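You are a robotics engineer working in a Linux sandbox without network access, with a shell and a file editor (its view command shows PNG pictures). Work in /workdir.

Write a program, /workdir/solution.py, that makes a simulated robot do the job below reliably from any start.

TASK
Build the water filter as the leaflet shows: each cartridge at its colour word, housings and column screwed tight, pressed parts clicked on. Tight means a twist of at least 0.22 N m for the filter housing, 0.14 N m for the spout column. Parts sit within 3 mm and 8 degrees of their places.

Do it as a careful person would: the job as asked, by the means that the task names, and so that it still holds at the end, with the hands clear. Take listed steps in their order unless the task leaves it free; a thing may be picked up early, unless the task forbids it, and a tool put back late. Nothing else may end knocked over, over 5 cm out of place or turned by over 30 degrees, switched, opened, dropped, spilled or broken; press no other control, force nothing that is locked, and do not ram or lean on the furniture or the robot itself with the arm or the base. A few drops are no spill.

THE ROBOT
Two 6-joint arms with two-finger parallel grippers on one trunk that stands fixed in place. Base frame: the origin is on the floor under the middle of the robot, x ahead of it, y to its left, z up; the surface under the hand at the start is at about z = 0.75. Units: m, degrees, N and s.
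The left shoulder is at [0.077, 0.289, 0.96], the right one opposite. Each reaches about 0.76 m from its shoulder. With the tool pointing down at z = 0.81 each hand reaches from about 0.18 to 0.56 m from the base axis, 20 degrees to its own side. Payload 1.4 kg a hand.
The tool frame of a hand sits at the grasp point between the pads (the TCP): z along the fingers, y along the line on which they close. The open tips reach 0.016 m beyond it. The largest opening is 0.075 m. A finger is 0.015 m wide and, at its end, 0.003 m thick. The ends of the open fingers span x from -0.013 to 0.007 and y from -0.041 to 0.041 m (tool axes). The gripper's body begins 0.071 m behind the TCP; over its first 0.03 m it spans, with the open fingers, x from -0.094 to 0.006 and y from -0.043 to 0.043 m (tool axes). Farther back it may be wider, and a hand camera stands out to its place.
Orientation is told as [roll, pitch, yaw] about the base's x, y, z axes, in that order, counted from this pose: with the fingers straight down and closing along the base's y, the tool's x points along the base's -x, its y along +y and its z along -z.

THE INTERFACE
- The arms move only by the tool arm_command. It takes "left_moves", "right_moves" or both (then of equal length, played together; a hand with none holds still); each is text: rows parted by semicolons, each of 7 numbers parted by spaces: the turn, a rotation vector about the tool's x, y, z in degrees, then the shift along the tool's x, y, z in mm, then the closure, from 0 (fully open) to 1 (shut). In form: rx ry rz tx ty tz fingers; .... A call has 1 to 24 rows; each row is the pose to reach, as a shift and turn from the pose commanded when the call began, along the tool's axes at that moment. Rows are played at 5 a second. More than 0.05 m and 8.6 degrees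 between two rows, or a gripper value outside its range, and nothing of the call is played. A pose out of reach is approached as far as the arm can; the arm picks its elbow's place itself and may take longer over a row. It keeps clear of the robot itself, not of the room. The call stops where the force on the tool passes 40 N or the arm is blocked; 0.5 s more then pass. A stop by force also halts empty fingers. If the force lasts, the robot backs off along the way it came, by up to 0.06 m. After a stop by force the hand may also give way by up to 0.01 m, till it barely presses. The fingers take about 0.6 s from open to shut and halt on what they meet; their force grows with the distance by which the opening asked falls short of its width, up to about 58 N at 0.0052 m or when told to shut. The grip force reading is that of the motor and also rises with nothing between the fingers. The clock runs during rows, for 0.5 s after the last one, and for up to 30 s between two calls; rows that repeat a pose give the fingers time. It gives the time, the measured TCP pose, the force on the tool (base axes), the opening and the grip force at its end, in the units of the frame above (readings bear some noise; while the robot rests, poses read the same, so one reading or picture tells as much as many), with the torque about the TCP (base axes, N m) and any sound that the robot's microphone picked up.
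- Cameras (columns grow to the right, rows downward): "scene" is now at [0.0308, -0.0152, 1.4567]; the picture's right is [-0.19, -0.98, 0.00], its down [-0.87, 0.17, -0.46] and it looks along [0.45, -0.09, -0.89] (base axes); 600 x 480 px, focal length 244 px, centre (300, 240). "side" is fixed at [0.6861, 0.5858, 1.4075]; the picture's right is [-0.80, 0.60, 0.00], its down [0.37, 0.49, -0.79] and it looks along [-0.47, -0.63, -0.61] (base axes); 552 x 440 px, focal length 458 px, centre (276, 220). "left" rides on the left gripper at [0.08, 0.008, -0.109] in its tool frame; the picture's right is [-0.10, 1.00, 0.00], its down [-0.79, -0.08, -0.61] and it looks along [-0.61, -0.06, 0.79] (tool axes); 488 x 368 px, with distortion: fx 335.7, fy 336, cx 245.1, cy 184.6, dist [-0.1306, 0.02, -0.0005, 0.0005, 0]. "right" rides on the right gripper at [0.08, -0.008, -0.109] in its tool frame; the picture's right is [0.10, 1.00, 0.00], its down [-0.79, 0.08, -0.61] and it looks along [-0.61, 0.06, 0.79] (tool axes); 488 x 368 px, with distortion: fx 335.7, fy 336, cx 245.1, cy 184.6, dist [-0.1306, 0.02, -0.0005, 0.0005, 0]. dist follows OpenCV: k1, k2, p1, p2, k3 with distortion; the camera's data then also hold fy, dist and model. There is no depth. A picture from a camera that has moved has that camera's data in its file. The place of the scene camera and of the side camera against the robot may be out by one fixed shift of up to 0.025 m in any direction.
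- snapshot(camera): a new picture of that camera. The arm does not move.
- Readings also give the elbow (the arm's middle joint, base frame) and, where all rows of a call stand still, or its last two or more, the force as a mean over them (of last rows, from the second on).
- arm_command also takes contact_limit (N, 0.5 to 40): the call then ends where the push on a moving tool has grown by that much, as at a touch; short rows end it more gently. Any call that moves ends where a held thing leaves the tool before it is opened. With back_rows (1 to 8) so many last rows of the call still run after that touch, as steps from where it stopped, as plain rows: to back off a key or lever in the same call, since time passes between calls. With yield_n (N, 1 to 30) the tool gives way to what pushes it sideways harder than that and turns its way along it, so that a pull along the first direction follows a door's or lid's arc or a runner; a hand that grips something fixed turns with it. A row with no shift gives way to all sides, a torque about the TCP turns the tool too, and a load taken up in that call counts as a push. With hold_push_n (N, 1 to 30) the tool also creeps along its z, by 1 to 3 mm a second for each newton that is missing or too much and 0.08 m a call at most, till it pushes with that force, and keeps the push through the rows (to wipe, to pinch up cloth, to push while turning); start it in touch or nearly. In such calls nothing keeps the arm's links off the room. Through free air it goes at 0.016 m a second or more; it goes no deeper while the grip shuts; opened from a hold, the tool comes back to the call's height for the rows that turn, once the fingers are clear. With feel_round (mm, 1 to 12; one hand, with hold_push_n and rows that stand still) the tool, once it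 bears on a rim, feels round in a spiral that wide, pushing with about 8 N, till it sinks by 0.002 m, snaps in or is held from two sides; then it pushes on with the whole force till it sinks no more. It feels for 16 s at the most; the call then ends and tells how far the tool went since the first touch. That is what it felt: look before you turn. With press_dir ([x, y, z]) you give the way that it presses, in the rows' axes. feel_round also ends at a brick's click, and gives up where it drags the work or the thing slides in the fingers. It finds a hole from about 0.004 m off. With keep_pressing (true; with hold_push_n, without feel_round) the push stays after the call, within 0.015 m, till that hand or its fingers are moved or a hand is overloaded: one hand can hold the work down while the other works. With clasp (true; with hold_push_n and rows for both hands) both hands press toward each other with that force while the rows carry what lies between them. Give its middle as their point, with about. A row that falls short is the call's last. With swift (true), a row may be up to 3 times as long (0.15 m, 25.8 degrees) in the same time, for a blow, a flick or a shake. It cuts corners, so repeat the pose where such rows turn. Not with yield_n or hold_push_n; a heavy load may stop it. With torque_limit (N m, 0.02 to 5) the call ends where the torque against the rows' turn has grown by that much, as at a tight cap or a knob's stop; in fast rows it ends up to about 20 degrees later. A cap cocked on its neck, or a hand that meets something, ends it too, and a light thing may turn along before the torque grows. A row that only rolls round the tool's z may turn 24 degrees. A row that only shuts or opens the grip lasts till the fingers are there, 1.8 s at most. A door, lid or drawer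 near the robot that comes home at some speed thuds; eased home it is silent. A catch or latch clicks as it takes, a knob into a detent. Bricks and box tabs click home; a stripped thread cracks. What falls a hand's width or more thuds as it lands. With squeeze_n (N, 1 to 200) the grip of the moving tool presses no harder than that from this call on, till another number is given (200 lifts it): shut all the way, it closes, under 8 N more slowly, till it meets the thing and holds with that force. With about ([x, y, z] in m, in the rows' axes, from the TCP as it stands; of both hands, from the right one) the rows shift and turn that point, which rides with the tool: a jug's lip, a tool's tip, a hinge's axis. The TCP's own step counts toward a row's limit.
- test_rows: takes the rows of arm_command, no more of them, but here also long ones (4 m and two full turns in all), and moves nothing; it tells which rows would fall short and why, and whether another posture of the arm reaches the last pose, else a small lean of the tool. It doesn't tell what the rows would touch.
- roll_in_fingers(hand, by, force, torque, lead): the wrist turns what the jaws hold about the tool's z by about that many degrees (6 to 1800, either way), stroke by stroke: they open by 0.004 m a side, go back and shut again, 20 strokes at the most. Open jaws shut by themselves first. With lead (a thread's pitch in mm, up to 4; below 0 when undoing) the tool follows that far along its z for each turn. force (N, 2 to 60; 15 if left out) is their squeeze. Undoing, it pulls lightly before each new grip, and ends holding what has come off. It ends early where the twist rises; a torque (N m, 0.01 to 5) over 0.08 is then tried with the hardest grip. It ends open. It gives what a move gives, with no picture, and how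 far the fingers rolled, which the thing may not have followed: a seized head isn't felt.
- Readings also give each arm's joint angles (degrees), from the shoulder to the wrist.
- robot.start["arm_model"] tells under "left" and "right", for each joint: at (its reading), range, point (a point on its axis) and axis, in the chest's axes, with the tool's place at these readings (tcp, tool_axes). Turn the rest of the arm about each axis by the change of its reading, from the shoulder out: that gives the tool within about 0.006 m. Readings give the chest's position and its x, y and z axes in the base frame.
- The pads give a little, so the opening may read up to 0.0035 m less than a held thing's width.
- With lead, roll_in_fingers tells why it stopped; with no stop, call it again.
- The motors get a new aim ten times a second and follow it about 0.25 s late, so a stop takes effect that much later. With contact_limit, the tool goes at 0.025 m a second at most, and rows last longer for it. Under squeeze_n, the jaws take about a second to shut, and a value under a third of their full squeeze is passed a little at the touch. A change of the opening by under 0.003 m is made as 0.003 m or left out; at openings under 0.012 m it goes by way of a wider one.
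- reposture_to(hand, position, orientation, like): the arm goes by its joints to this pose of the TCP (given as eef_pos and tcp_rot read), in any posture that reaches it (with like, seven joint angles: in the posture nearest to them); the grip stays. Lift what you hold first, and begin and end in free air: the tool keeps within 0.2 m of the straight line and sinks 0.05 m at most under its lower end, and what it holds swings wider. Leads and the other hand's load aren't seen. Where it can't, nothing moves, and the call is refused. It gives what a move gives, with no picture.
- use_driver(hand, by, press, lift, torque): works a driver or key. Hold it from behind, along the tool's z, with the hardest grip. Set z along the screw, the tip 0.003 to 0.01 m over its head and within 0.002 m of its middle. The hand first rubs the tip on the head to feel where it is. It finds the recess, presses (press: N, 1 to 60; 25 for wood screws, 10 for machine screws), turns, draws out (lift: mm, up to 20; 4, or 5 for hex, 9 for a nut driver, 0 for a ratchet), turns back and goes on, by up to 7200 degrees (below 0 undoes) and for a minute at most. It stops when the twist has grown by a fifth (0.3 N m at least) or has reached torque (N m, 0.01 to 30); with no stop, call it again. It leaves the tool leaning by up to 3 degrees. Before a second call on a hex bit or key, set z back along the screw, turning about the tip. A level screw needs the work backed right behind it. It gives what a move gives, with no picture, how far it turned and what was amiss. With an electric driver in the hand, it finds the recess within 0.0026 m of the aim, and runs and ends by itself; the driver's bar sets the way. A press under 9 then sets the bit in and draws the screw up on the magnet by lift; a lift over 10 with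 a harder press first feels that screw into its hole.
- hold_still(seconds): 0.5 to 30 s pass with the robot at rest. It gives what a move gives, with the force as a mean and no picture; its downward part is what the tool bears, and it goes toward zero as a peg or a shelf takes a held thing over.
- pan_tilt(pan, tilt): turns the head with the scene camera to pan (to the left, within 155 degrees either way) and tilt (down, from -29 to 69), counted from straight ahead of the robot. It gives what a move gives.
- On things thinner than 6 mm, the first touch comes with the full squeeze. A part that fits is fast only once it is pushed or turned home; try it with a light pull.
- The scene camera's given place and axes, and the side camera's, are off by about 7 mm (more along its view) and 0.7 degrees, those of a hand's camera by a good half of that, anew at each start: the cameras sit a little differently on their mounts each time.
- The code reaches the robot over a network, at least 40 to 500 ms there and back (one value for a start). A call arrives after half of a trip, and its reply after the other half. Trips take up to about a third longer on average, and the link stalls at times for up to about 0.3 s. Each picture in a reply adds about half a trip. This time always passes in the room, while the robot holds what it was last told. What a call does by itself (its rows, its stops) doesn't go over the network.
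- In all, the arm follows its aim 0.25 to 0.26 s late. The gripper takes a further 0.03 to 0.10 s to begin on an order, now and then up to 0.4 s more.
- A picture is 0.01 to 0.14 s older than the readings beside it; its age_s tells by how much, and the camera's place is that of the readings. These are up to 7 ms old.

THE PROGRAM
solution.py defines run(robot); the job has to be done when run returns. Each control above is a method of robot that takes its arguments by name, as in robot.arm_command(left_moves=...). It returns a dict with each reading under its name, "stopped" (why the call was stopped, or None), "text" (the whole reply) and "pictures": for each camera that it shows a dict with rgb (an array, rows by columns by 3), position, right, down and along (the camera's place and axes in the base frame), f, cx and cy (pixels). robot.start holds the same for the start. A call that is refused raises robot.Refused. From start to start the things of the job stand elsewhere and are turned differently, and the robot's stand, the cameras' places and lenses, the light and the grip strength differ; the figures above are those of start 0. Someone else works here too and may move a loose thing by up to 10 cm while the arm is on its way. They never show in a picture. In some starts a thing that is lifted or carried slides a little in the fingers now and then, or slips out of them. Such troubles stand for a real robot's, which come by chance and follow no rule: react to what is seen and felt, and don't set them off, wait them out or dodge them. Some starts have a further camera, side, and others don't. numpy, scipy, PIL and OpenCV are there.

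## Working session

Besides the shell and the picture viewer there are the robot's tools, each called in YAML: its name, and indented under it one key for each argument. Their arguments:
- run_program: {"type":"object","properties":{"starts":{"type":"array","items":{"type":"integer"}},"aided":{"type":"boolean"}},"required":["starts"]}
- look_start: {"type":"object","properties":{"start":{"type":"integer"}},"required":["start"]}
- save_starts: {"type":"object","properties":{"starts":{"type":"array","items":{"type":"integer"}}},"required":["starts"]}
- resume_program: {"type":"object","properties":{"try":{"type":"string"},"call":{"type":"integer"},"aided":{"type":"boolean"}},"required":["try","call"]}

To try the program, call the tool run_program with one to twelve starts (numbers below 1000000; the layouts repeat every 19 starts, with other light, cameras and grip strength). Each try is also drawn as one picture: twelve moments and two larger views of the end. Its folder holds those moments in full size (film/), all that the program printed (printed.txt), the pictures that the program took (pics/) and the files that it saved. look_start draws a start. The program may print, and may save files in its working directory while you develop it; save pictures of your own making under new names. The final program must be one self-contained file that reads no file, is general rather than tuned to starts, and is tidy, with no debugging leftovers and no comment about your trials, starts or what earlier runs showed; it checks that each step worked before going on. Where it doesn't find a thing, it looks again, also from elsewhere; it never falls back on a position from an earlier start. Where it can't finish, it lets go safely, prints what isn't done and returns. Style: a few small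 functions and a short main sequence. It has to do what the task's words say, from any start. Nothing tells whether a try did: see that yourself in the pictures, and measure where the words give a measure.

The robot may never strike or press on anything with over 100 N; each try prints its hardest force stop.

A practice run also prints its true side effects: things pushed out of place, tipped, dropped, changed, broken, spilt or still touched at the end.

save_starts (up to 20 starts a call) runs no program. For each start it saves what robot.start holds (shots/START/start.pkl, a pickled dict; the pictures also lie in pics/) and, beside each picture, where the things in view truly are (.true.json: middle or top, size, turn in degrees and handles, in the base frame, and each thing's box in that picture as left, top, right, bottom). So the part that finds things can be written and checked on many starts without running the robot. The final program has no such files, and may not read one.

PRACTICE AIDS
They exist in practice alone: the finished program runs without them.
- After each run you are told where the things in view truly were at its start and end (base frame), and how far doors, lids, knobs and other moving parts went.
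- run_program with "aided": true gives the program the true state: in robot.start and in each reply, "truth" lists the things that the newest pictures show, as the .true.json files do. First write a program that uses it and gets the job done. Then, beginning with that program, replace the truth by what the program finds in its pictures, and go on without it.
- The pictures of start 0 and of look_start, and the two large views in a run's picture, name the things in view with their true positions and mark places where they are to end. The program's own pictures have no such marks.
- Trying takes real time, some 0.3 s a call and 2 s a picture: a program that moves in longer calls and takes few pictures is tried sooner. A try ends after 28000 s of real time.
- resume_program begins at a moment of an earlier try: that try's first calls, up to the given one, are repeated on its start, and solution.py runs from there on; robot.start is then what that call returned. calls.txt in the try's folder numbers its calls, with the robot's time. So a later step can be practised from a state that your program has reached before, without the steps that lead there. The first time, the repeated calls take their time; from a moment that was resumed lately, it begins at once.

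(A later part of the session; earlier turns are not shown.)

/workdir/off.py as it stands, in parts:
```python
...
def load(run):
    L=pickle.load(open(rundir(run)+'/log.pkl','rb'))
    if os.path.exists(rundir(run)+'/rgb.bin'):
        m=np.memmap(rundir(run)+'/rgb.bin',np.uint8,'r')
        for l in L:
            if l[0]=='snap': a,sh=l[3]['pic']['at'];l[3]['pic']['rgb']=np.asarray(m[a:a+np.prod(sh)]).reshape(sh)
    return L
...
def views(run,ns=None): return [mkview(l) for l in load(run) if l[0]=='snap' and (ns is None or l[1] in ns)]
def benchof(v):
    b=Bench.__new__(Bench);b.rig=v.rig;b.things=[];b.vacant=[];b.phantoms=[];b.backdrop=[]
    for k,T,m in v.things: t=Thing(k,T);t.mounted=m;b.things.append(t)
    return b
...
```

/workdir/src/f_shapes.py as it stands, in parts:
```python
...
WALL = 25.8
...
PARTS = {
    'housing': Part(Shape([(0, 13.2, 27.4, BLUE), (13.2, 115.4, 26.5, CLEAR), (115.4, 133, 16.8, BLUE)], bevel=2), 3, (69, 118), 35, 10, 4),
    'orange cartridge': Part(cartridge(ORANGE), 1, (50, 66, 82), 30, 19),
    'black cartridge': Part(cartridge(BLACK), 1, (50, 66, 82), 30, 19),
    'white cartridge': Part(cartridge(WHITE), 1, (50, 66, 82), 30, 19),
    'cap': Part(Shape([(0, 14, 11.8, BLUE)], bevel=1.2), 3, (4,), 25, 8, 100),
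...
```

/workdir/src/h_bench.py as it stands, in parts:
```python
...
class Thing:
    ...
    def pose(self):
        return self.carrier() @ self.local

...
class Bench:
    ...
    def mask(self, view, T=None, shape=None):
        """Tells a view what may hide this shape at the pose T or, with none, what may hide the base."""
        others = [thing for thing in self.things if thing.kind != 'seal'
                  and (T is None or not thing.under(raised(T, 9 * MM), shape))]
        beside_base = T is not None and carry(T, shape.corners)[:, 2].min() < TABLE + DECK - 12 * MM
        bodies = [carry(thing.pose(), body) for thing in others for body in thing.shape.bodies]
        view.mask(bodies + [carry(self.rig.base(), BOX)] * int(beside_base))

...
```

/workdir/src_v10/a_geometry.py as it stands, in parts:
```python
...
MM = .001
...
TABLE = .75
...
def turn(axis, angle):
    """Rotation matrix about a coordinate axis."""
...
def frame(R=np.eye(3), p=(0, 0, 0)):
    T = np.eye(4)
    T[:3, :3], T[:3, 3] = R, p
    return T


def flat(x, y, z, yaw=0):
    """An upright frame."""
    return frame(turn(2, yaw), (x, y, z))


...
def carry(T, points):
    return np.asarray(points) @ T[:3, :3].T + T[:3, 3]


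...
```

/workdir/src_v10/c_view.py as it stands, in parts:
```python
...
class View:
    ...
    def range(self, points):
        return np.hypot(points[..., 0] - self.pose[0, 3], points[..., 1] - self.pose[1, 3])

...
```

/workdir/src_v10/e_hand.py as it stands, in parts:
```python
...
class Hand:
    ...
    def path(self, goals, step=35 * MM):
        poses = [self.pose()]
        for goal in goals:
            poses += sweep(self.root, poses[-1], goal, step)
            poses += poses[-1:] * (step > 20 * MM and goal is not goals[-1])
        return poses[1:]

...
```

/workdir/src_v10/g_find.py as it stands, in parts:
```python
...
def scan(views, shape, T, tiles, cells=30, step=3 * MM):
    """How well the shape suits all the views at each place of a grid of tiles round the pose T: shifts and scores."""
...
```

```bash
cd /workdir && cat src/dev.py off.py sm.sh ed.py; ls runs | tail -30; grep -n "" runs/037_start256/dev.txt | sed -n 1,200p | cut -c1-220
```

```text
import resource,pickle,time,traceback
np.set_printoptions(precision=1,suppress=True,linewidth=200)
LOG=[];_out=open('dev.txt','w');TIGHT=lambda *a:None;ONLY=None;STOP=None;BLOB=None;SPY=[]
def say(*a): print(*a,file=_out,flush=True)
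def deg(T): x=untwist(T);return np.r_[np.degrees(x[:3]),x[3:]*1000].round(1)
def about(T):
    yaw=np.arctan2(T[1,1],T[0,1])-np.pi/2;z=turn(2,-yaw)@T[:3,2]
    return 'p%d y%d'%(round(np.degrees(np.arctan2(z[0],-z[2]))),round((np.degrees(yaw)+180)%360-180))
def extra(r):
    return {k:str(v)[:90] for k,v in r.items() if not(k.startswith(('left_','right_','chest','head','stopped')) or k in('text','time_s','truth','pictures') or 'allow a turn' in k or 'so far' in k)}
class Spy:
    def __init__(s,robot): s.r=robot;s.start=robot.start;s.Refused=robot.Refused;s.n=0;s.last=robot.start;s.truth=robot.start.get('truth',[]);SPY.append(s)
    def __getattr__(s,name):
        def call(**k):
            s.n+=1;r=getattr(s.r,name)(**k);s.truth=r.get('truth',s.truth)
            if name=='snapshot': s.pic=r['pictures'][k['camera']]
            else:
                s.last=r;o={a:b for a,b in k.items() if not a.endswith('_moves')}
                LOG.append(('call',s.n,name,k,{a:b for a,b in r.items() if a not in('pictures','truth','text')}))
                if (r.get('stopped') and 'torque grew' not in r['stopped']) or extra(r): say('   #%d %.0fs'%(s.n,r['time_s']),o or '',(r.get('stopped') or '')[:90],extra(r) or '')
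            return r
        return call
_look=Hand.look;_rgb=open('rgb.bin','wb')
def look(h):
    v=_look(h);v.n=h.robot.n;p=dict(h.robot.pic);rgb=p.pop('rgb');p['at']=_rgb.tell(),rgb.shape;_rgb.write(np.ascontiguousarray(rgb).tobytes());_rgb.flush();v.rec=dict(pic=p,q=h.q.copy(),mount=h.mount,x=h.rig.x.copy(),P=h.rig.P.copy(),width=h.width,truth=h.robot.truth,fits=[],things=[(t.kind,t.pose(),t.mounted) for t in BENCH[0].things])
    LOG.append(('snap',h.robot.n,h.side,v.rec));return v
Hand.look=look
def fitted(view,thing,T,quality,seen):
    view.rec['fits'].append((thing.kind,thing.pose(),T,quality,view.pose.copy()))
    say('    #%d fit'%view.n,thing.kind[:9],'held' if view.hand.load is thing else '','q %.2f seen %.2f'%(quality,seen),deg(inv(thing.pose())@T)[:3],((T-thing.pose())[:3,3]*1000).round(1),'z %.1f'%(T[2,3]*1000))
def TRUE(name,p):
    c=[t for t in SPY[0].truth if name in t['name']]
    return min(c,key=lambda t:norm(np.array(t['centre'][:2])-p[:2])) if c else {}
def SEALS(thing): t=TRUE('seal',thing.pose()[:3,3]);return t and (t['tilt'],t['foot_top_z'])
VN={}
def VAR(hand,name,options):
    VN[name]=VN.get(name,int(abs(SPY[0].start['left_eef_pos'][0]*1e4+SPY[0].start['right_eef_pos'][1]*1e4)))+1;o=options[VN[name]%len(options)];say('    VAR',name,o);return o
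BENCH=[];_init=Bench.__init__
def init(b,robot): _init(b,robot);BENCH.append(b)
Bench.__init__=init
HK=('asked','way','read','q','opening','trusted','aligned','aim','mount','width')
def mark(b,steps):
    n=SPY[0].n;car=lambda t:'base' if t.carrier==b.rig.base else 'world'
    th=lambda L:[(t.kind,car(t),t.local,t.mounted) for t in L]
    LOG.append(('mark',n,dict(x=b.rig.x.copy(),P=b.rig.P.copy(),hands=[{k:copy.deepcopy(getattr(h,k)) for k in HK} for h in b.hands],things=th(b.things),vacant=list(b.vacant),left=len(steps))))
    say('MARK',n,'t=%.0f'%SPY[0].last['time_s'],'step',19-len(steps) if not ONLY else 0,steps[0][0],'cpu %.0f'%time.process_time())
    if STOP and 19-len(steps)>=STOP: raise Unfinished('dev stop')
def restore(b,d):
    b.rig.x,b.rig.P,b.rig.found=d['x'].copy(),d['P'].copy(),True;b.vacant=list(d['vacant']);b.things=[]
    for h,s in zip(b.hands,d['hands']): vars(h).update(s)
    for kind,car,local,mounted in d['things']:
        t=Thing(kind,local);t.carrier=b.rig.base if car=='base' else world;t.mounted=mounted;b.things.append(t)
_run=run
def run(robot):
    global leaflet
    spy=Spy(robot)
    if BLOB:
        spy.n,d,start=pickle.loads(zlib.decompress(base64.b85decode(BLOB)));spy.start=spy.last=start;_leaflet=leaflet
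        Bench.take_stock=lambda b:restore(b,d);leaflet=lambda rig:_leaflet(rig)[-d['left']:]
    elif ONLY:
        _leaflet=leaflet;leaflet=lambda rig:[_leaflet(rig)[k-1] for k in ONLY]
    if not BLOB: LOG.append(('start',{k:v for k,v in robot.start.items() if k.startswith(('left_','right_','time'))}|{'pictures':{s:{k:v for k,v in robot.start['pictures'][s].items() if k!='rgb'} for s in('left','right')}}))
    try: _run(spy)
    except Exception: say(traceback.format_exc());print('EXC')
    say('END',spy.n,'t=%.0f'%spy.last['time_s'],'cpu %.0f'%time.process_time(),'rss',resource.getrusage(0).ru_maxrss//1000)
    if BLOB: LOG.append(('start',start))
    pickle.dump(LOG,open('log.pkl','wb'))
import glob,pickle,time,sys,os,json
for f in sorted(glob.glob('/workdir/src/[a-z]_*.py')): exec(compile(open(f).read(),f,'exec'))
exec(open('/workdir/src/dev.py').read().replace("open('dev.txt','w')","sys.stdout").replace("open('rgb.bin','wb')","None"))
from vis import show,tile
np.set_printoptions(precision=3,suppress=True,linewidth=200)
class H_: load=None
def rundir(run): return sorted(glob.glob(f'/workdir/runs/{run}*'))[-1] if not os.path.isdir(f'/workdir/runs/{run}') else f'/workdir/runs/{run}'
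def load(run):
    L=pickle.load(open(rundir(run)+'/log.pkl','rb'))
    if os.path.exists(rundir(run)+'/rgb.bin'):
        m=np.memmap(rundir(run)+'/rgb.bin',np.uint8,'r')
        for l in L:
            if l[0]=='snap': a,sh=l[3]['pic']['at'];l[3]['pic']['rgb']=np.asarray(m[a:a+np.prod(sh)]).reshape(sh)
    return L
def mkview(l,x=None):
    d=l[3];rig=Rig();rig.x=(d.get('x2',d['x']) if x is None else x).copy();rig.P=d['P'].copy();h=H_();h.side=l[2];h.q=d['q'];h.mount=d['mount'];h.width=d['width']
    v=View(d['pic'],rig.camera(h));v.rig=rig;v.hand=h;v.tool=rig.tool(h.side,h.q);v.raw=d['pic']['rgb'];v.truth=d['truth'];v.n=l[1];v.side=l[2];v.fits=d.get('fits',[]);v.things=d.get('things',[]);v.rec={'fits':[]}
    v.gripper=v.project(gripper_pieces(h.width),v.tool);v.mask();v.q=h.q;v.tag=d.get('tag')
    return v
def views(run,ns=None): return [mkview(l) for l in load(run) if l[0]=='snap' and (ns is None or l[1] in ns)]
def benchof(v):
    b=Bench.__new__(Bench);b.rig=v.rig;b.things=[];b.vacant=[];b.phantoms=[];b.backdrop=[]
    for k,T,m in v.things: t=Thing(k,T);t.mounted=m;b.things.append(t)
    return b
def label(im,t):
    im=np.ascontiguousarray(im);cv2.putText(im,str(t),(4,18),0,.6,(255,255,0),2);return im
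def overlay(v):
    out=[]
    for kind,T0,T,q,pose in v.fits:
        p=v.pose;v.pose=pose;out.append((v.project(PARTS[kind].shape.outline(carry(inv(T),pose[:3,3]))[0],T),(255,0,255) if q>.2 else (255,255,0)));v.pose=p
    return out
def mosaic(V,cols=4,s=1,out='v/a.png',pts=overlay,box=None):
    tile([label(show(v.raw,None,s,box=box,gain=200/np.percentile(v.raw,97),pts=pts(v))[::-1,::-1],f'#{v.n}') for v in V],out,cols)
if __name__=='__main__':
    ns=set()
    for a in sys.argv[2].split(','): a=a.split('-');ns|=set(range(int(a[0]),int(a[-1])+1))
    V=views(sys.argv[1],ns);mosaic(V,int(sys.argv[3]) if len(sys.argv)>3 else min(4,len(V)),float(sys.argv[4]) if len(sys.argv)>4 else 1);print([v.n for v in V])
#!/bin/bash
for d in runs/$1_*; do echo "$(basename $d | cut -d_ -f2) $(tail -1 $d/dev.txt | cut -c1-40) $(awk '/^MARK/{k=$5} /MISHAP|SLID|NOT THERE|MISSING|Traceback|ROUTE|turn back|LYING|leant|stopped in/{print k": "substr($0,3,75)}' $d/dev.txt | sed 's/#[0-9]* [0-9]*s//; s/  */ /g' | uniq -c | sed 's/^ *1 //; s/^ *//' | head -12 | tr '\n' '|')"; done
def sub(p,*pairs):
    import glob
    p=glob.glob('/workdir/src/'+p+'*.py')[0];s=open(p).read()
    for old,new in zip(pairs[::2],pairs[1::2]):
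        assert s.count(old)==1,(p,old,s.count(old));s=s.replace(old,new)
    open(p,'w').write(s)
034_start207
034_start208
034_start209
034_start210
034_start211
035_start201
035_start203
035_start204
035_start206
035_start208
035_start211
035_start220
035_start222
035_start223
035_start225
035_start239
035_start244
036_start206
037_start250
037_start251
037_start252
037_start253
037_start254
037_start255
037_start256
037_start258
037_start262
037_start263
037_start266
037_start267
1:  find_base right True [0.5 0. ] True
2:  cal 1 True [ 0.1  0.1 -0.   0.7 -0.4 -1.7]
3:  cal 2 True [-0.1  0.1  0.1  1.  -0.2 -1.2]
4:  cal 3 True [ 0.1 -0.3 -0.   0.4  0.3  0.1]
5:  cal 4 True [ 0.  -0.1 -0.  -0.8  0.3 -0.1]
6:  cal 5 True [-0.1  0.1  0.  -0.4  1.1 -0.2]
7:  find_base left True [0.5 0. ] True
8:  cal 1 True [ 0.1 -0.  -0.2  0.2 -1.  -0. ]
9:  cal 2 True [ 0.3  0.  -0.  -0.   0.7 -0.6]
10:  cal 3 True [-0.1 -0.4 -0.1  0.5 -0.4 -0.4]
11:  cal 4 True [ 0.1 -0.1  0.1  0.7  1.3  0.4]
12:  cal 5 True [-0.  -0.   0.  -0.5 -1.3 -0.4]
13:  found housing 0.44 [552. 308. 820.] 0 
14:  found housing 0.43 [552. 214. 820.] 0 
15:  found housing 0.39 [702. 368. 820.] 0 
16:  found orange cartridge 0.39 [450. 397. 808.] 0 
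17:  found black cartridge 0.45 [450. 218. 808.] 0 
18:  found white cartridge 0.44 [442. 340. 808.] 0 
19:  found cap 0.57 [357. 308. 761.] 0 
20:  found cap 0.54 [354. 214. 761.] 0 
21:  found cap 0.47 [354. 397. 761.] 0 
22:  found knob 0.58 [ 360. -322.  763.] 0 
23:  found limiter 0.52 [ 450. -184.  763.] 0 
24:  found seal 0.42 [ 558. -287.  761.] 0 
25:  found seal 0.41 [ 507. -184.  761.] 0 
26:  found seal 0.35 [ 588. -386.  761.] 0 
27:  found column 0.43 [ 459. -266.  790.] 0 
28:  found elbow 0.51 [ 369. -250.  772.] 180 
29:  found strainer 0.47 [ 354. -184.  763.] 0 
30:  found spout 0.42 [ 462. -391.  800.] 180 
31:MARK 78 t=153 step 1 seal cpu 71
32:  plan seal [ 507. -184.  759.] 0.8 right direct p20 y75 p20 y15 level 0
33:    #81 fit seal  q 0.65 seen 0.93 [4.8 4.5 0. ] [ 0.3 -0.3  1.3] z 760.0
34:   at grasp [ 0.  -0.3  0.1 -2.3  0.3 -1.9]
35:   width 3.2 of 4.3
36:   lag 0.3
37:    #87 fit seal held q 0.64 seen 0.76 [-0.3  1.8 -0.7] [-1.1 -1.4  0.9] z 813.9
38:    #87 fit seal held q 0.67 seen 0.75 [-0.1  1.9 -5.3] [-2.  -2.2  1.7] z 814.8
39:    base True [0.1 0.5 0.6]
40:    release [0.2 0.2 0.2 0.6 0.2 2.7]
41:    truth (16, [0.778, 0.802])
42:    base True [-0.   0.9  0.4]
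43:    seal flat 0.28 hang 0.92 180
44:    pinch right p20 y0
45:    width 10.6 [ 0.4  0.5 -0.1  2.9 -1.2  1. ] (16, [0.778, 0.802])
46:    width 7.7 [ 1.1  2.7  0.6  7.1 -3.4 -9.4] (7, [0.782, 0.794])
47:    base True [-3.   1.8 -5.1]
48:    seal flat 0.81 hang 0.55 300
49:MARK 99 t=232 step 2 seal cpu 75
50:  plan seal [ 558. -287.  759.] 1.1 right direct p20 y-75 p20 y30 level 0
51:    #101 fit seal  q 0.68 seen 0.97 [0.8 0.2 0. ] [-4.1 -1.4  1.4] z 760.1
52:   at grasp [ 0.3 -0.   0.   0.8 -2.   1.9]
53:   width 3.8 of 4.3
54:   lag 2.3
55:   #106 251s  stopped in row 17 (right hand): the held thing left the tool; the commanded pose is now th 
56:  MISHAP stopped in row 17 (right hand): the held thing left the tool; the commanded pose is now the measured one
57:  MISSING seal
58:  plan seal [ 588. -386.  759.] 0.8 right direct p20 y-75 p20 y30 level 0
59:    #123 fit seal  q 0.67 seen 0.97 [-1.8  0.3  0. ] [-6.   2.5  2.4] z 761.1
60:   at grasp [-0.   0.1 -0.1  0.1 -1.4 -2.5]
61:   width 4.8 of 4.3
62:   lag 0.9
63:    #130 fit seal held q 0.63 seen 0.67 [-0.6  2.1  0.4] [-1.5 -2.4  2.4] z 809.1
64:    #130 fit seal held q 0.65 seen 0.67 [0.  2.1 0.1] [-2.2 -3.4  3.4] z 810.1
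65:    base True [ 0.1 -0.6 -1.5]
66:    release [-0.1 -0.3 -0.   0.6  0.5  6.6]
67:    truth (17, [0.777, 0.804])
68:    base True [ 0.  -0.1  0.1]
69:    seal flat 0.35 hang 0.90 165
70:    pinch left p20 y-18
71:    width 9.3 [-0.4 -0.   0.3 -0.3 -0.2 -0. ] (16, [0.777, 0.802])
72:    width 8.3 [-0.8  1.   0.3 -1.4  1.5 -4.1] (3, [0.78, 0.788])
73:    base True [ 0.6 -2.1  0.1]
74:    seal flat 0.80 hang 0.57 270
75:MARK 143 t=333 step 3 seal cpu 81
76:  found seal 0.36 [ 545. -120.  761.] 0 
77:  plan seal [ 545. -120.  759.] 2.2 right direct p34 y75 p34 y30 level 0
78:    #156 fit seal  q 0.41 seen 0.61 [ 3.   5.8 -0. ] [-8.9  4.8  1.9] z 760.6
79:  plan seal [ 536. -115.  761.] 0.7 right direct p40 y15 p34 y30 level 0
80:    base True [-0.   0.2 -1. ]
81:    #158 fit seal  q 0.33 seen 0.43 [-0.7  0.5 -0. ] [5.9 0.9 3.5] z 764.1
82:    base True [-0.1  0.8 -0.8]
83:    #160 fit seal  q 0.58 seen 0.49 [-16.3  -5.3  -0. ] [ 6.7 -2.1  2.1] z 762.6
84:  plan seal [ 543. -117.  763.] 0.8 right direct p36 y15 p34 y30 level 0
85:    base True [0.1 0.7 0.4]
86:    #162 fit seal  q 0.47 seen 0.50 [-8.6  1.   0. ] [3.4 1.3 5.5] z 768.2
87:   at grasp [-0.1 -0.8 -0.2 -4.1  1.8 -0.5]
88:   width 5.4 of 4.3
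89:   #166 384s  stopped in row 4 (right hand): the held thing left the tool; the commanded pose is now the 
90:  MISHAP stopped in row 4 (right hand): the held thing left the tool; the commanded pose is now the measured one
91:  MISSING seal
92:  MISSING seal
93:  MISSING seal
94:END 287 t=621 cpu 99 rss 272
```

```bash
cd /workdir && python3 off.py 037_start256 108-186 5 0.7 | tail -2; python3 - <<'E'
import off
from off import *
for v in views('037_start256'):
    if 106<v.n<200:
        print(v.n,[(t['centre'],t['tilt'],t['foot_top_z']) for t in v.truth if 'seal' in t['name'] and t['centre'][1]<-.08])
E
```

```text
[112, 114, 116, 118, 120, 123, 130, 135, 143, 146, 148, 150, 152, 154, 156, 158, 160, 162, 172, 174, 176, 178, 180, 182, 184]
112 [([0.537, -0.122, 0.776], 27, [0.757, 0.796]), ([0.583, -0.379, 0.764], 1, [0.761, 0.767])]
114 [([0.537, -0.122, 0.776], 27, [0.757, 0.796]), ([0.583, -0.379, 0.764], 1, [0.761, 0.767])]
116 [([0.537, -0.122, 0.776], 27, [0.757, 0.796]), ([0.583, -0.379, 0.764], 1, [0.761, 0.767])]
118 [([0.537, -0.122, 0.776], 27, [0.757, 0.796]), ([0.583, -0.379, 0.764], 1, [0.761, 0.767])]
120 [([0.537, -0.122, 0.776], 27, [0.757, 0.796]), ([0.583, -0.379, 0.764], 1, [0.761, 0.767])]
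123 [([0.537, -0.122, 0.776], 27, [0.757, 0.796]), ([0.583, -0.379, 0.764], 1, [0.761, 0.767])]
130 [([0.537, -0.122, 0.776], 27, [0.757, 0.796])]
135 [([0.537, -0.122, 0.776], 27, [0.757, 0.796])]
143 [([0.537, -0.121, 0.776], 26, [0.757, 0.796])]
146 [([0.537, -0.121, 0.776], 26, [0.757, 0.796])]
148 [([0.537, -0.121, 0.776], 26, [0.757, 0.796])]
150 [([0.537, -0.121, 0.776], 26, [0.757, 0.796])]
152 [([0.537, -0.121, 0.776], 26, [0.757, 0.796])]
154 [([0.537, -0.121, 0.776], 26, [0.757, 0.796])]
156 [([0.537, -0.121, 0.776], 26, [0.757, 0.796])]
158 [([0.537, -0.121, 0.776], 26, [0.757, 0.796])]
160 [([0.537, -0.121, 0.776], 26, [0.757, 0.796])]
162 [([0.537, -0.121, 0.776], 26, [0.757, 0.796])]
172 [([0.547, -0.112, 0.771], 44, [0.748, 0.794])]
174 [([0.547, -0.112, 0.771], 44, [0.748, 0.794])]
176 [([0.547, -0.112, 0.771], 44, [0.748, 0.794])]
178 [([0.547, -0.112, 0.771], 44, [0.748, 0.794])]
180 [([0.547, -0.112, 0.771], 44, [0.748, 0.794])]
182 [([0.547, -0.112, 0.771], 44, [0.748, 0.794])]
184 [([0.547, -0.112, 0.771], 44, [0.748, 0.794])]
187 [([0.547, -0.112, 0.771], 44, [0.748, 0.794])]
189 [([0.547, -0.112, 0.771], 44, [0.748, 0.794])]
191 [([0.547, -0.112, 0.771], 44, [0.748, 0.794])]
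193 [([0.547, -0.112, 0.771], 44, [0.748, 0.794])]
195 [([0.547, -0.112, 0.771], 44, [0.748, 0.794])]
197 [([0.547, -0.112, 0.771], 44, [0.748, 0.794])]
```

View /workdir/v/a.png

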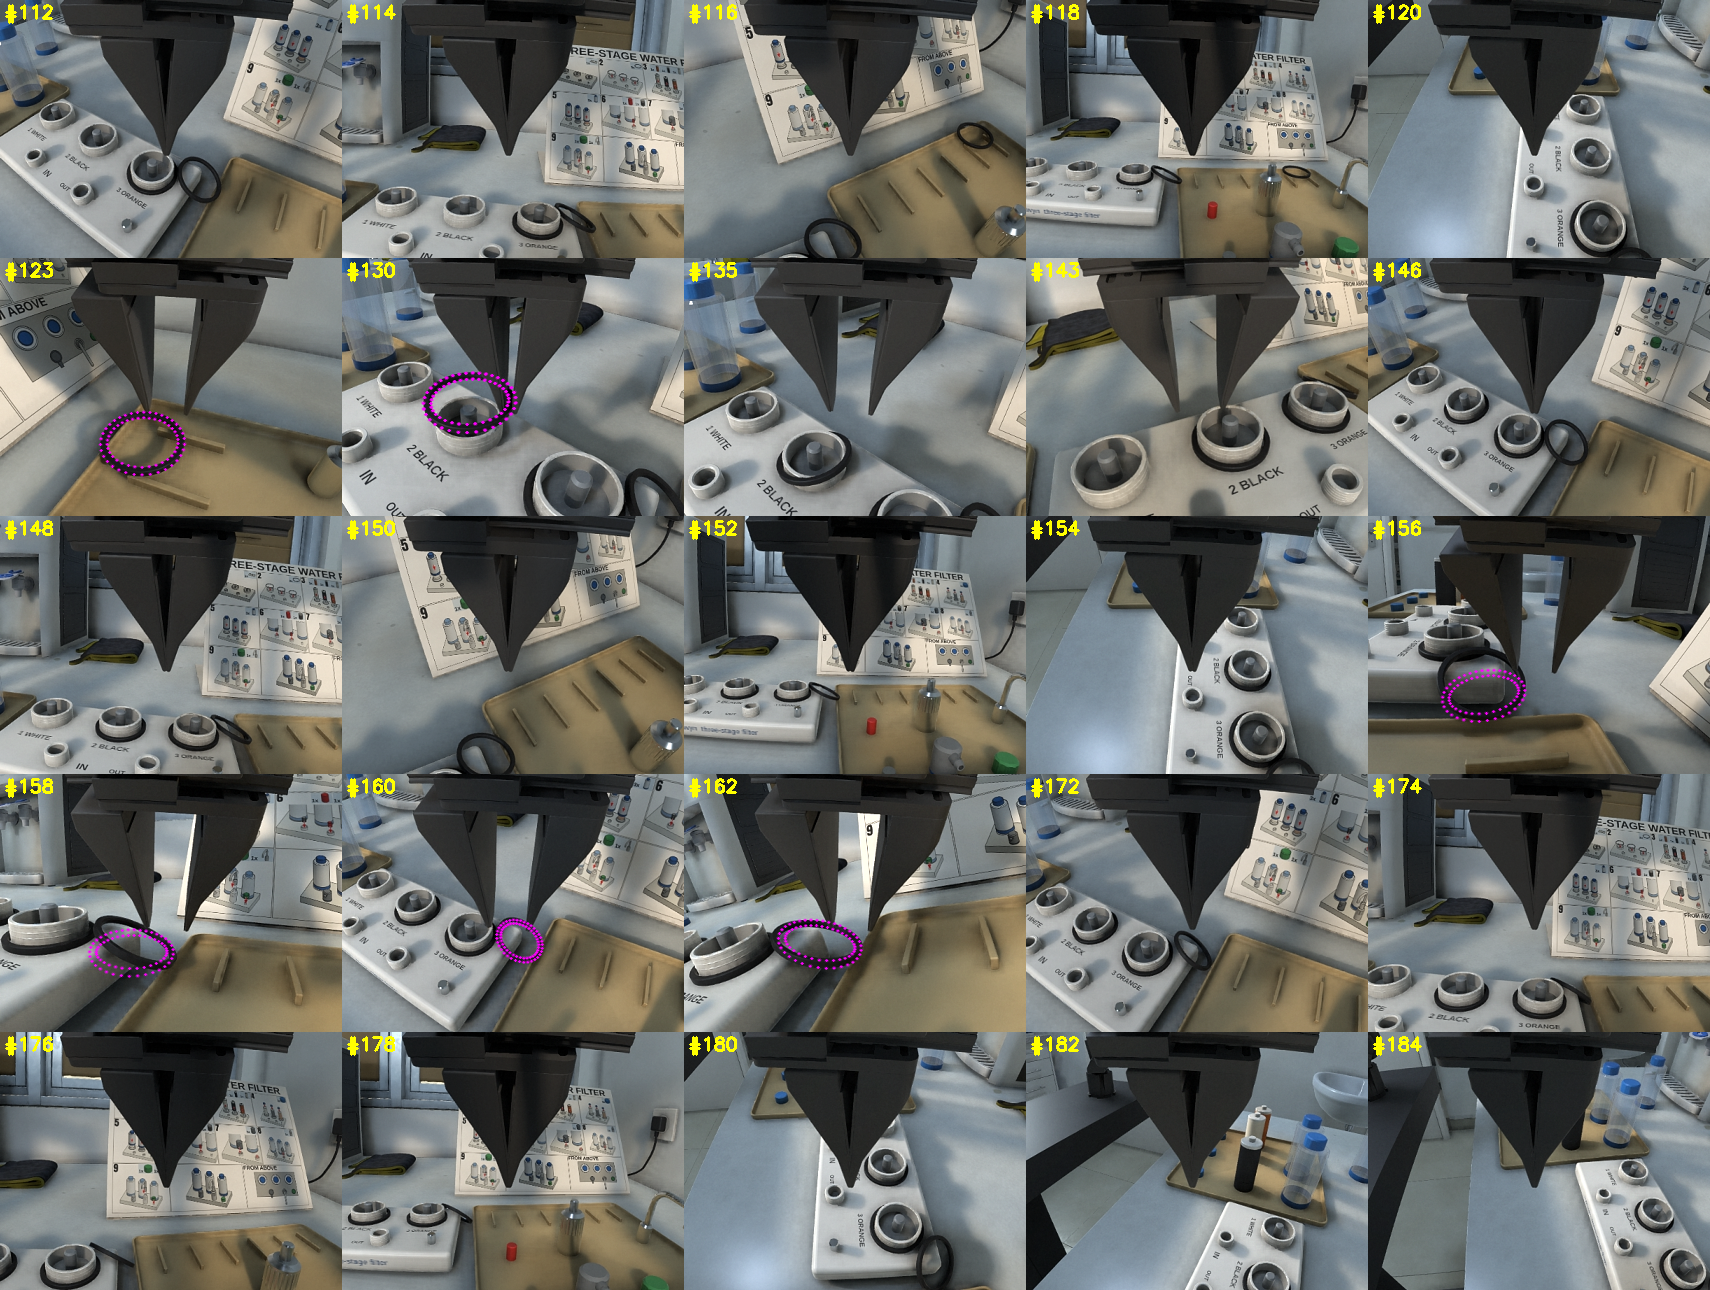

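```bash
cd /workdir && cat > t76.py <<'E'
import off,re
off.say=off.fitted=lambda *a:None
from off import *
cases=[]
for d in sorted(glob.glob('runs/*/dev.txt')):
    txt=open(d).read();run=d.split('/')[1]
    if not os.path.exists(f'runs/{run}/log.pkl'): continue
    kind=None;hit=False
    for l in txt.split('\n'):
        if l.startswith('MARK'): kind=l.split()[5] if len(l.split())>5 else None
        if kind=='seal' and ('MISHAP' in l or 'NOT THERE' in l): hit=True
    if not hit: continue
    try: V=views(run)
    except Exception as e: print(run,'ERR',e);continue
    groups=[];prev=None
    for v in V:
        n=sum(k=='seal' for k,_,_ in v.things)
        if v.things and n<3 and v.hand.width<.004:
            if prev is not None and v.n-prev<=3 and len(groups[-1])<5: groups[-1].append(v)
            else: groups.append([v])
            prev=v.n
    for g in groups[:3]:
        known=[T[:3,3] for k,T,_ in g[0].things if k=='seal']
        tr={t['name']:t for v in g for t in v.truth if 'seal' in t['name']}
        lost=[(t['centre'],t['tilt']) for t in tr.values() if all(norm(np.array(t['centre'][:2])-p[:2])>.015 for p in known)]
        print(run,[v.n for v in g],lost)
        cases.append((run,[v.n for v in g],lost))
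pickle.dump(cases,open('sealcases.pkl','wb'))
E
python3 t76.py 2>&1 | cut -c1-200; nproc; free -g | head -2
```

```text
023_start42 [129, 131, 133, 135, 138] [([0.507, -0.379, 0.772], 6)]
023_start42 [142, 144, 146, 148, 151] [([0.507, -0.379, 0.772], 6)]
023_start42 [159, 161, 163, 165, 168] []
025_start107 [117, 119, 121, 123, 126] []
028_start102 [154, 156, 158, 160, 162] [([0.621, -0.52, 0.762], 168)]
028_start106 [120, 122, 124, 126, 128] []
028_start106 [183, 185, 187, 189, 191] []
028_start106 [208, 210, 212, 214, 216] []
028_start114 [107, 109, 111, 113, 116] []
029_start141 [92, 94, 96, 98, 100] []
029_start143 [94, 96, 98, 100, 103] []
033_start154 [136, 138, 140, 142, 144] [([0.549, -0.548, 0.76], 8)]
033_start159 [136, 138, 140, 142, 144] [([0.645, -0.523, 0.764], 2)]
033_start162 [95, 97, 99, 101, 103] []
033_start162 [146, 148, 150, 152, 154] []
037_start251 [115, 117, 119, 121, 124] []
037_start255 [93, 95, 97, 99, 101] []
037_start256 [112, 114, 116, 118, 120] []
037_start256 [146, 148, 150, 152, 154] []
037_start256 [172, 174, 176, 178, 180] []
2
               total        used        free      shared  buff/cache   available
Mem:               3           0           1           0           2           3
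```

```bash
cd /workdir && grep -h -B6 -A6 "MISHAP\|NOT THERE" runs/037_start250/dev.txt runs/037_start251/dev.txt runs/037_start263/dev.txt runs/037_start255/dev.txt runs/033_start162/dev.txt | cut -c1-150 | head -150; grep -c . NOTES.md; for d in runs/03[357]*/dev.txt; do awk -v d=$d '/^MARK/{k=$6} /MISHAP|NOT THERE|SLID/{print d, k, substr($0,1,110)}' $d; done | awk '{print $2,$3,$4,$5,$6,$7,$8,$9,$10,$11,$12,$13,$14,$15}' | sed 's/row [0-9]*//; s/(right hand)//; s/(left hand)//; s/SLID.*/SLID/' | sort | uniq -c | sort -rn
```

```text
  plan seal [ 507. -337.  759.] 0.9 right direct p10 y-75 p10 y30 level 0
    #104 fit seal  q 0.69 seen 0.93 [-0.7  0.4 -0. ] [-3.1  0.1  1.8] z 760.5
   at grasp [-0.4 -0.2 -0.1 -2.   3.2 -1.6]
   width 3.1 of 4.3
   lag 0.3
   #109 235s  stopped in row 2 (right hand): the held thing left the tool; the commanded pose is now the 
  MISHAP stopped in row 2 (right hand): the held thing left the tool; the commanded pose is now the measured one
  found seal 0.66 [ 510. -336.  761.] 0 
  plan seal [ 510. -336.  759.] 1.3 right direct p10 y75 p10 y30 level 0
    #126 fit seal  q 0.68 seen 0.92 [ 0.  -0.2  0. ] [-0.8 -2.2  2.4] z 761.1
   at grasp [ 0.1 -0.1  0.3 -1.5 -1.  -0.8]
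   width 3.9 of 4.3
   lag 0.0
--
  found spout 0.37 [ 465. -494.  800.] 180 
MARK 78 t=146 step 1 seal cpu 67
  plan seal [ 597. -304.  759.] 1.3 right direct p20 y75 p20 y15 level 0
    #81 fit seal  q 0.70 seen 0.99 [-1.2 -1.6  0. ] [-5.1 -0.6  4.3] z 763.0
   at grasp [-0.2  0.1  0.1 -0.9  0.6 -1.1]
   width 0.0 of 4.3
  MISHAP the fingers missed the seal
  found seal 0.57 [ 576. -331.  761.] 0 
  plan seal [ 576. -331.  759.] 0.9 right direct p10 y-75 p10 y0 level 0
    #104 fit seal  q 0.72 seen 0.89 [ 6.2 -3.6 -0. ] [ 0.7 -4.1  1.3] z 760.0
  plan seal [ 577. -335.  760.] 2.0 right direct p31 y-75 p34 y15 level 0
    #106 fit seal  q 0.61 seen 1.00 [-0.6 -0.1  0. ] [ 0.2  3.2 -1. ] z 759.0
   at grasp [ 0.5  0.  -0.1  2.2 -1.5  1.9]
--
   width 37.1 of 38.2
   lag 4.5
    #186 fit orange ca held q 0.13 seen 0.71 [ 1.   0.2 -0. ] [ 1.7 -0.   1.5] z 787.3
    #186 fit orange ca held q 0.21 seen 0.65 [ 0.8 -5.8  0. ] [ 4.9 -1.9 -3.4] z 782.5
    #189 fit orange ca held q 0.17 seen 0.71 [ 0.9  0.7 -0. ] [ 1.  -0.1  1.6] z 806.2
    #189 fit orange ca held q 0.24 seen 0.63 [-0.2 -6.3 -0. ] [ 3.7 -3.1 -3.7] z 800.9
  MISHAP the orange cartridge does not lie well in the fingers
    #195 fit orange ca held q 0.20 seen 0.76 [ 0.3 -0.   0. ] [ 4.5 -2.4 -0.7] z 816.1
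    #195 fit orange ca held q 0.15 seen 0.68 [-0.7 -7.4 -0. ] [ 7.9 -5.4 -2.3] z 814.6
  MISHAP the orange cartridge does not lie well in the fingers
    #200 fit orange ca held q 0.14 seen 0.71 [ 0.9  0.9 -0. ] [0.9 0.1 1.6] z 793.2
    #200 fit orange ca held q 0.24 seen 0.63 [ 0.1 -6.2 -0. ] [ 4.  -3.5 -3.5] z 788.1
   put down [ 0.1 -0.6  0.   4.   1.7 -0.7]
  plan orange cartridge [ 468. -102.  780.] 0.0 right direct p20 y30 p20 y15 level 50
    base True [ 0.2 -0.6  0.3]
    #207 fit orange ca  q 0.50 seen 0.87 [ 0.1  0.1 -0. ] [-0.5  0.8 -1.1] z 778.9
--
  found spout 0.39 [ 418. -544.  800.] 180 
MARK 80 t=194 step 1 seal cpu 44
  plan seal [ 544. -326.  759.] 0.9 right direct p10 y-75 p10 y0 level 0
    #83 fit seal  q 0.65 seen 0.93 [-1.8  1.1 -0. ] [-3.1  0.3  4.5] z 763.2
   at grasp [ 0.2 -0.   0.1 -0.8 -1.2 -2. ]
   width 0.0 of 4.3
  MISHAP the fingers missed the seal
  found seal 0.63 [ 545. -318.  761.] 0 
  plan seal [ 545. -318.  759.] 1.2 right direct p10 y75 p10 y15 level 0
    #105 fit seal  q 0.59 seen 0.93 [-3.1 -1.1 -0. ] [-6.1 -1.   3.8] z 762.5
   at grasp [-0.1  0.  -0.  -0.1  0.5 -0.3]
   width 4.6 of 4.3
   lag 0.2
--
    seal flat 0.87 hang 0.52 240
MARK 132 t=350 step 2 seal cpu 51
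  plan seal [ 510. -416.  759.] 0.8 right direct p20 y-75 p20 y15 level 0
    #134 fit seal  q 0.63 seen 1.00 [-6.5  3.2  0. ] [ 1.8  0.6 -0.5] z 758.2
   at grasp [-0.2 -0.3  0.2 -0.7 -0.7 -2.4]
   width 0.0 of 4.3
  MISHAP the fingers missed the seal
  found seal 0.55 [ 511. -413.  761.] 0 
  plan seal [ 511. -413.  759.] 1.1 right direct p10 y-60 p10 y15 level 0
    #156 fit seal  q 0.70 seen 0.92 [ 6.2 -4.1 -0. ] [ 0.7 -1.6 -1.3] z 757.4
   at grasp [ 0.4  0.5 -0.   2.1 -2.   4.4]
   width 4.8 of 4.3
   lag 2.5
31
      5 seal MISHAP the fingers missed the seal       
      4 seal MISHAP the arm was blocked        
      4 orange MISHAP the orange cartridge does not lie well in the fingers  
      4 cap MISHAP the arm was blocked        
      3 seal MISHAP stopped in  : the held thing left the tool;
      2 seal MISHAP the seal did not lie down round its collar   
      2 knob MISHAP the knob did not click       
      2 black SLID
      1 orange MISHAP the fingers missed the orange cartridge      
      1 limiter NOT THERE           
      1 housing SLID
      1 elbow NOT THERE           
      1 column MISHAP the column did not go in      
      1 cap NOT THERE           
      1 cap MISHAP stopped in  : the held thing left the tool;
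```

```bash
cd /workdir && cat > t77.py <<'E'
import off
off.say=off.fitted=lambda *a:None
from off import *
sh=PARTS['seal'].shape
def leans():
    out=[np.eye(4)]
    for k in range(1,5):
        t=rad(12*k)
        for a in np.arange(6*k)*2*np.pi/(6*k):
            out.append(flat(0,0,WALL*MM*np.sin(t),a)@frame(turn(1,t)))
    return out
for run,ns,lost in pickle.load(open('sealcases.pkl','rb')):
    if not('256' in run or lost): continue
    if '023' in run: continue
    V=views(run,ns);b=benchof(V[0])
    known=[T[:3,3] for k,T,_ in V[0].things if k=='seal']
    tr={t['name']:t for v in V for t in v.truth if 'seal' in t['name']}
    lost=lost or [(t['centre'],t['tilt']) for t in V[0].truth if 'seal' in t['name'] and t['tilt']>20]
    print(run,ns,lost)
    mid=np.array(lost[0][0][:2])+[.02,-.03]
    bodies=[carry(t.pose(),t.shape.corners) for t in b.things]
    for v in V: v.mask(bodies)
    res=[];t0=time.process_time()
    for z in (TABLE,TABLE+.005,TABLE+.01):
        for L in leans():
            T=flat(*mid,z)@L
            shifts,scores=scan(V,sh,T,(2,2))
            k=np.unravel_index(scores.argmax(),scores.shape)
            res.append((scores[k],frame(p=shifts[k])@T))
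    res.sort(key=lambda r:-r[0])
    for s,T in res[:5]: print('   %.2f'%s,(T[:3,3]*1000).round(),'tilt %.0f dir %.0f'%(np.degrees(np.arccos(T[2,2])),np.degrees(np.arctan2(T[1,2],T[0,2]))))
    print('   cpu',time.process_time()-t0)
E
python3 t77.py
```

```text
028_start102 [154, 156, 158, 160, 162] [([0.621, -0.52, 0.762], 168)]
   0.59 [ 624. -522.  755.] tilt 12 dir 60
   0.58 [ 618. -519.  760.] tilt 12 dir 0
   0.57 [ 618. -519.  760.] tilt 12 dir 60
   0.54 [ 624. -522.  755.] tilt 12 dir 0
   0.51 [ 616. -516.  765.] tilt 12 dir 0
   cpu 21.431609712
033_start154 [136, 138, 140, 142, 144] [([0.549, -0.548, 0.76], 8)]
   0.66 [ 553. -553.  755.] tilt 12 dir 180
   0.63 [ 553. -553.  755.] tilt 12 dir 120
   0.63 [ 547. -553.  760.] tilt 12 dir 180
   0.62 [ 547. -553.  760.] tilt 0 dir 0
   0.60 [ 553. -553.  755.] tilt 0 dir 0
   cpu 18.819335755999997
033_start159 [136, 138, 140, 142, 144] [([0.645, -0.523, 0.764], 2)]
   0.68 [ 643. -525.  760.] tilt 0 dir 0
   0.65 [ 649. -528.  755.] tilt 0 dir 0
   0.55 [ 649. -528.  755.] tilt 12 dir 180
   0.55 [ 649. -525.  755.] tilt 12 dir 120
   0.53 [ 649. -528.  755.] tilt 12 dir -120
   cpu 12.197299197999996
037_start256 [112, 114, 116, 118, 120] [([0.537, -0.122, 0.776], 27)]
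   0.57 [ 541. -124.  770.] tilt 24 dir -60
   0.50 [ 544. -124.  765.] tilt 24 dir -60
   0.47 [ 538. -120.  770.] tilt 24 dir -90
   0.47 [ 538. -120.  770.] tilt 36 dir -80
   0.47 [ 544. -120.  765.] tilt 24 dir -90
   cpu 15.447933953000003
037_start256 [146, 148, 150, 152, 154] [([0.537, -0.121, 0.776], 26)]
   0.57 [ 541. -122.  770.] tilt 24 dir -60
   0.48 [ 544. -122.  765.] tilt 24 dir -60
   0.46 [ 538. -120.  770.] tilt 36 dir -80
   0.46 [ 538. -120.  770.] tilt 24 dir -90
   0.45 [ 535. -120.  775.] tilt 36 dir -80
   cpu 14.979470950999996
037_start256 [172, 174, 176, 178, 180] [([0.547, -0.112, 0.771], 44)]
   0.54 [ 545. -111.  769.] tilt 48 dir -45
   0.50 [ 539. -114.  774.] tilt 48 dir -45
   0.41 [ 548. -114.  770.] tilt 36 dir -40
   0.40 [ 548. -111.  765.] tilt 36 dir -40
   0.40 [ 536. -114.  779.] tilt 48 dir -45
   cpu 18.961083558
```

```bash
cd /workdir && for d in runs/0[23]*/dev.txt; do awk -v d=$d '/^MARK/{k=$6} {h[NR]=$0} /MISHAP.*left the tool/{p=""; for(i=NR-2;i>NR-4;i--) p=p" << "substr(h[i],1,44); print substr(d,6,13), k, substr($0,19,20), p}' $d; done | sed 's/  */ /g'; ls runs | cut -d_ -f1 | uniq -c | tr '\n' ' '; grep -l "left the tool" runs/034*/calls.txt; head -c 600 runs/034_start200/calls.txt
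```

```text
024_start58/d seal n row 7 (left hand): << width 4.8 [ 0. -1. -0.9 -6.7 -0.7 -3.5 << VAR pinch (3, 12)
024_start58/d seal n row 6 (left hand): << width 4.8 [-0. -0.8 0.1 -6.4 0.1 -2.5 << VAR pinch (6, 18)
024_start58/d seal n row 4 (left hand): << width 4.8 [-0.4 -0.8 0.3 -7.1 -0.1 -2.1 << VAR pinch (10, 8)
025_start107/ seal n row 3 (right hand) << width 3.8 of 4.3 << at grasp [ 0. 0. -0.1 0.2 -0.2 -1.2]
028_start100/ cap n row 1 (left hand): << at grasp [-0.1 0.1 0.6 -4.3 1.7 -6. ] << #241 487s {'left hand out of reach, app
028_start114/ seal n row 2 (right hand) << lag -0.8 << width 3.2 of 4.3
028_start127/ orange n row 4 (left hand): << #199 fit orange ca held q 0.34 seen 0.67 << #199 fit orange ca held q 0.35 seen 0.67
029_start135/ housing n row 4 (left hand): << #370 fit housing held q 0.69 seen 0.22 [ << #370 fit housing held q 0.23 seen 0.20 [
029_start143/ limiter n row 1 (right hand) << at grasp [-0.1 0. 0.1 1.5 -0.6 1. ] << #565 fit limiter q 0.10 seen 1.00 [ 0. 
029_start146/ orange n row 6 (right hand) << #183 fit orange ca held q 0.46 seen 0.70 << #183 fit orange ca held q 0.46 seen 0.70
037_start251/ seal n row 2 (right hand) << lag 0.3 << width 3.1 of 4.3
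037_start256/ seal n row 17 (right hand << lag 2.3 << width 3.8 of 4.3
037_start256/ seal n row 4 (right hand) << width 5.4 of 4.3 << at grasp [-0.1 -0.8 -0.2 -4.1 1.8 -0.5]
037_start266/ cap n row 3 (right hand) << at grasp [-0.5 -0.3 0.1 0.6 2.9 -6.4] << #251 fit cap q 0.58 seen 0.77 [ 0.1 -0.
      1 002       1 003       1 004       3 005       1 006       1 007       1 008       1 009       1 010       1 011       1 012       1 013       1 014       1 015       1 016       1 017       1 018       4 019       6 020       1 021       1 022       4 023      12 024       6 025       1 026       1 027      10 028      12 029       8 030       1 031       1 032      12 033      12 034      12 035       1 036      12 037 1 2.3 s arm_command
2 2.7 s snapshot
3 9.7 s arm_command
4 10.2 s snapshot
5 12.5 s arm_command
6 12.9 s snapshot
7 17.1 s arm_command
8 17.5 s snapshot
9 20.4 s arm_command
10 20.9 s snapshot
11 27.1 s arm_command
12 28.6 s arm_command
13 29.0 s snapshot
14 32.6 s arm_command
15 33.1 s snapshot
16 36.2 s arm_command
17 36.6 s snapshot
18 42.8 s arm_command
19 44.2 s arm_command
20 44.6 s snapshot
21 46.9 s arm_command
22 47.4 s snapshot
23 50.3 s arm_command
24 50.8 s snapshot
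25 56.5 s arm_command
26 56.9 s snapshot
27 59.7 s arm_command
28 60.1 s snapshot
29 66.2 s arm_command
30 66.6 s sna
```

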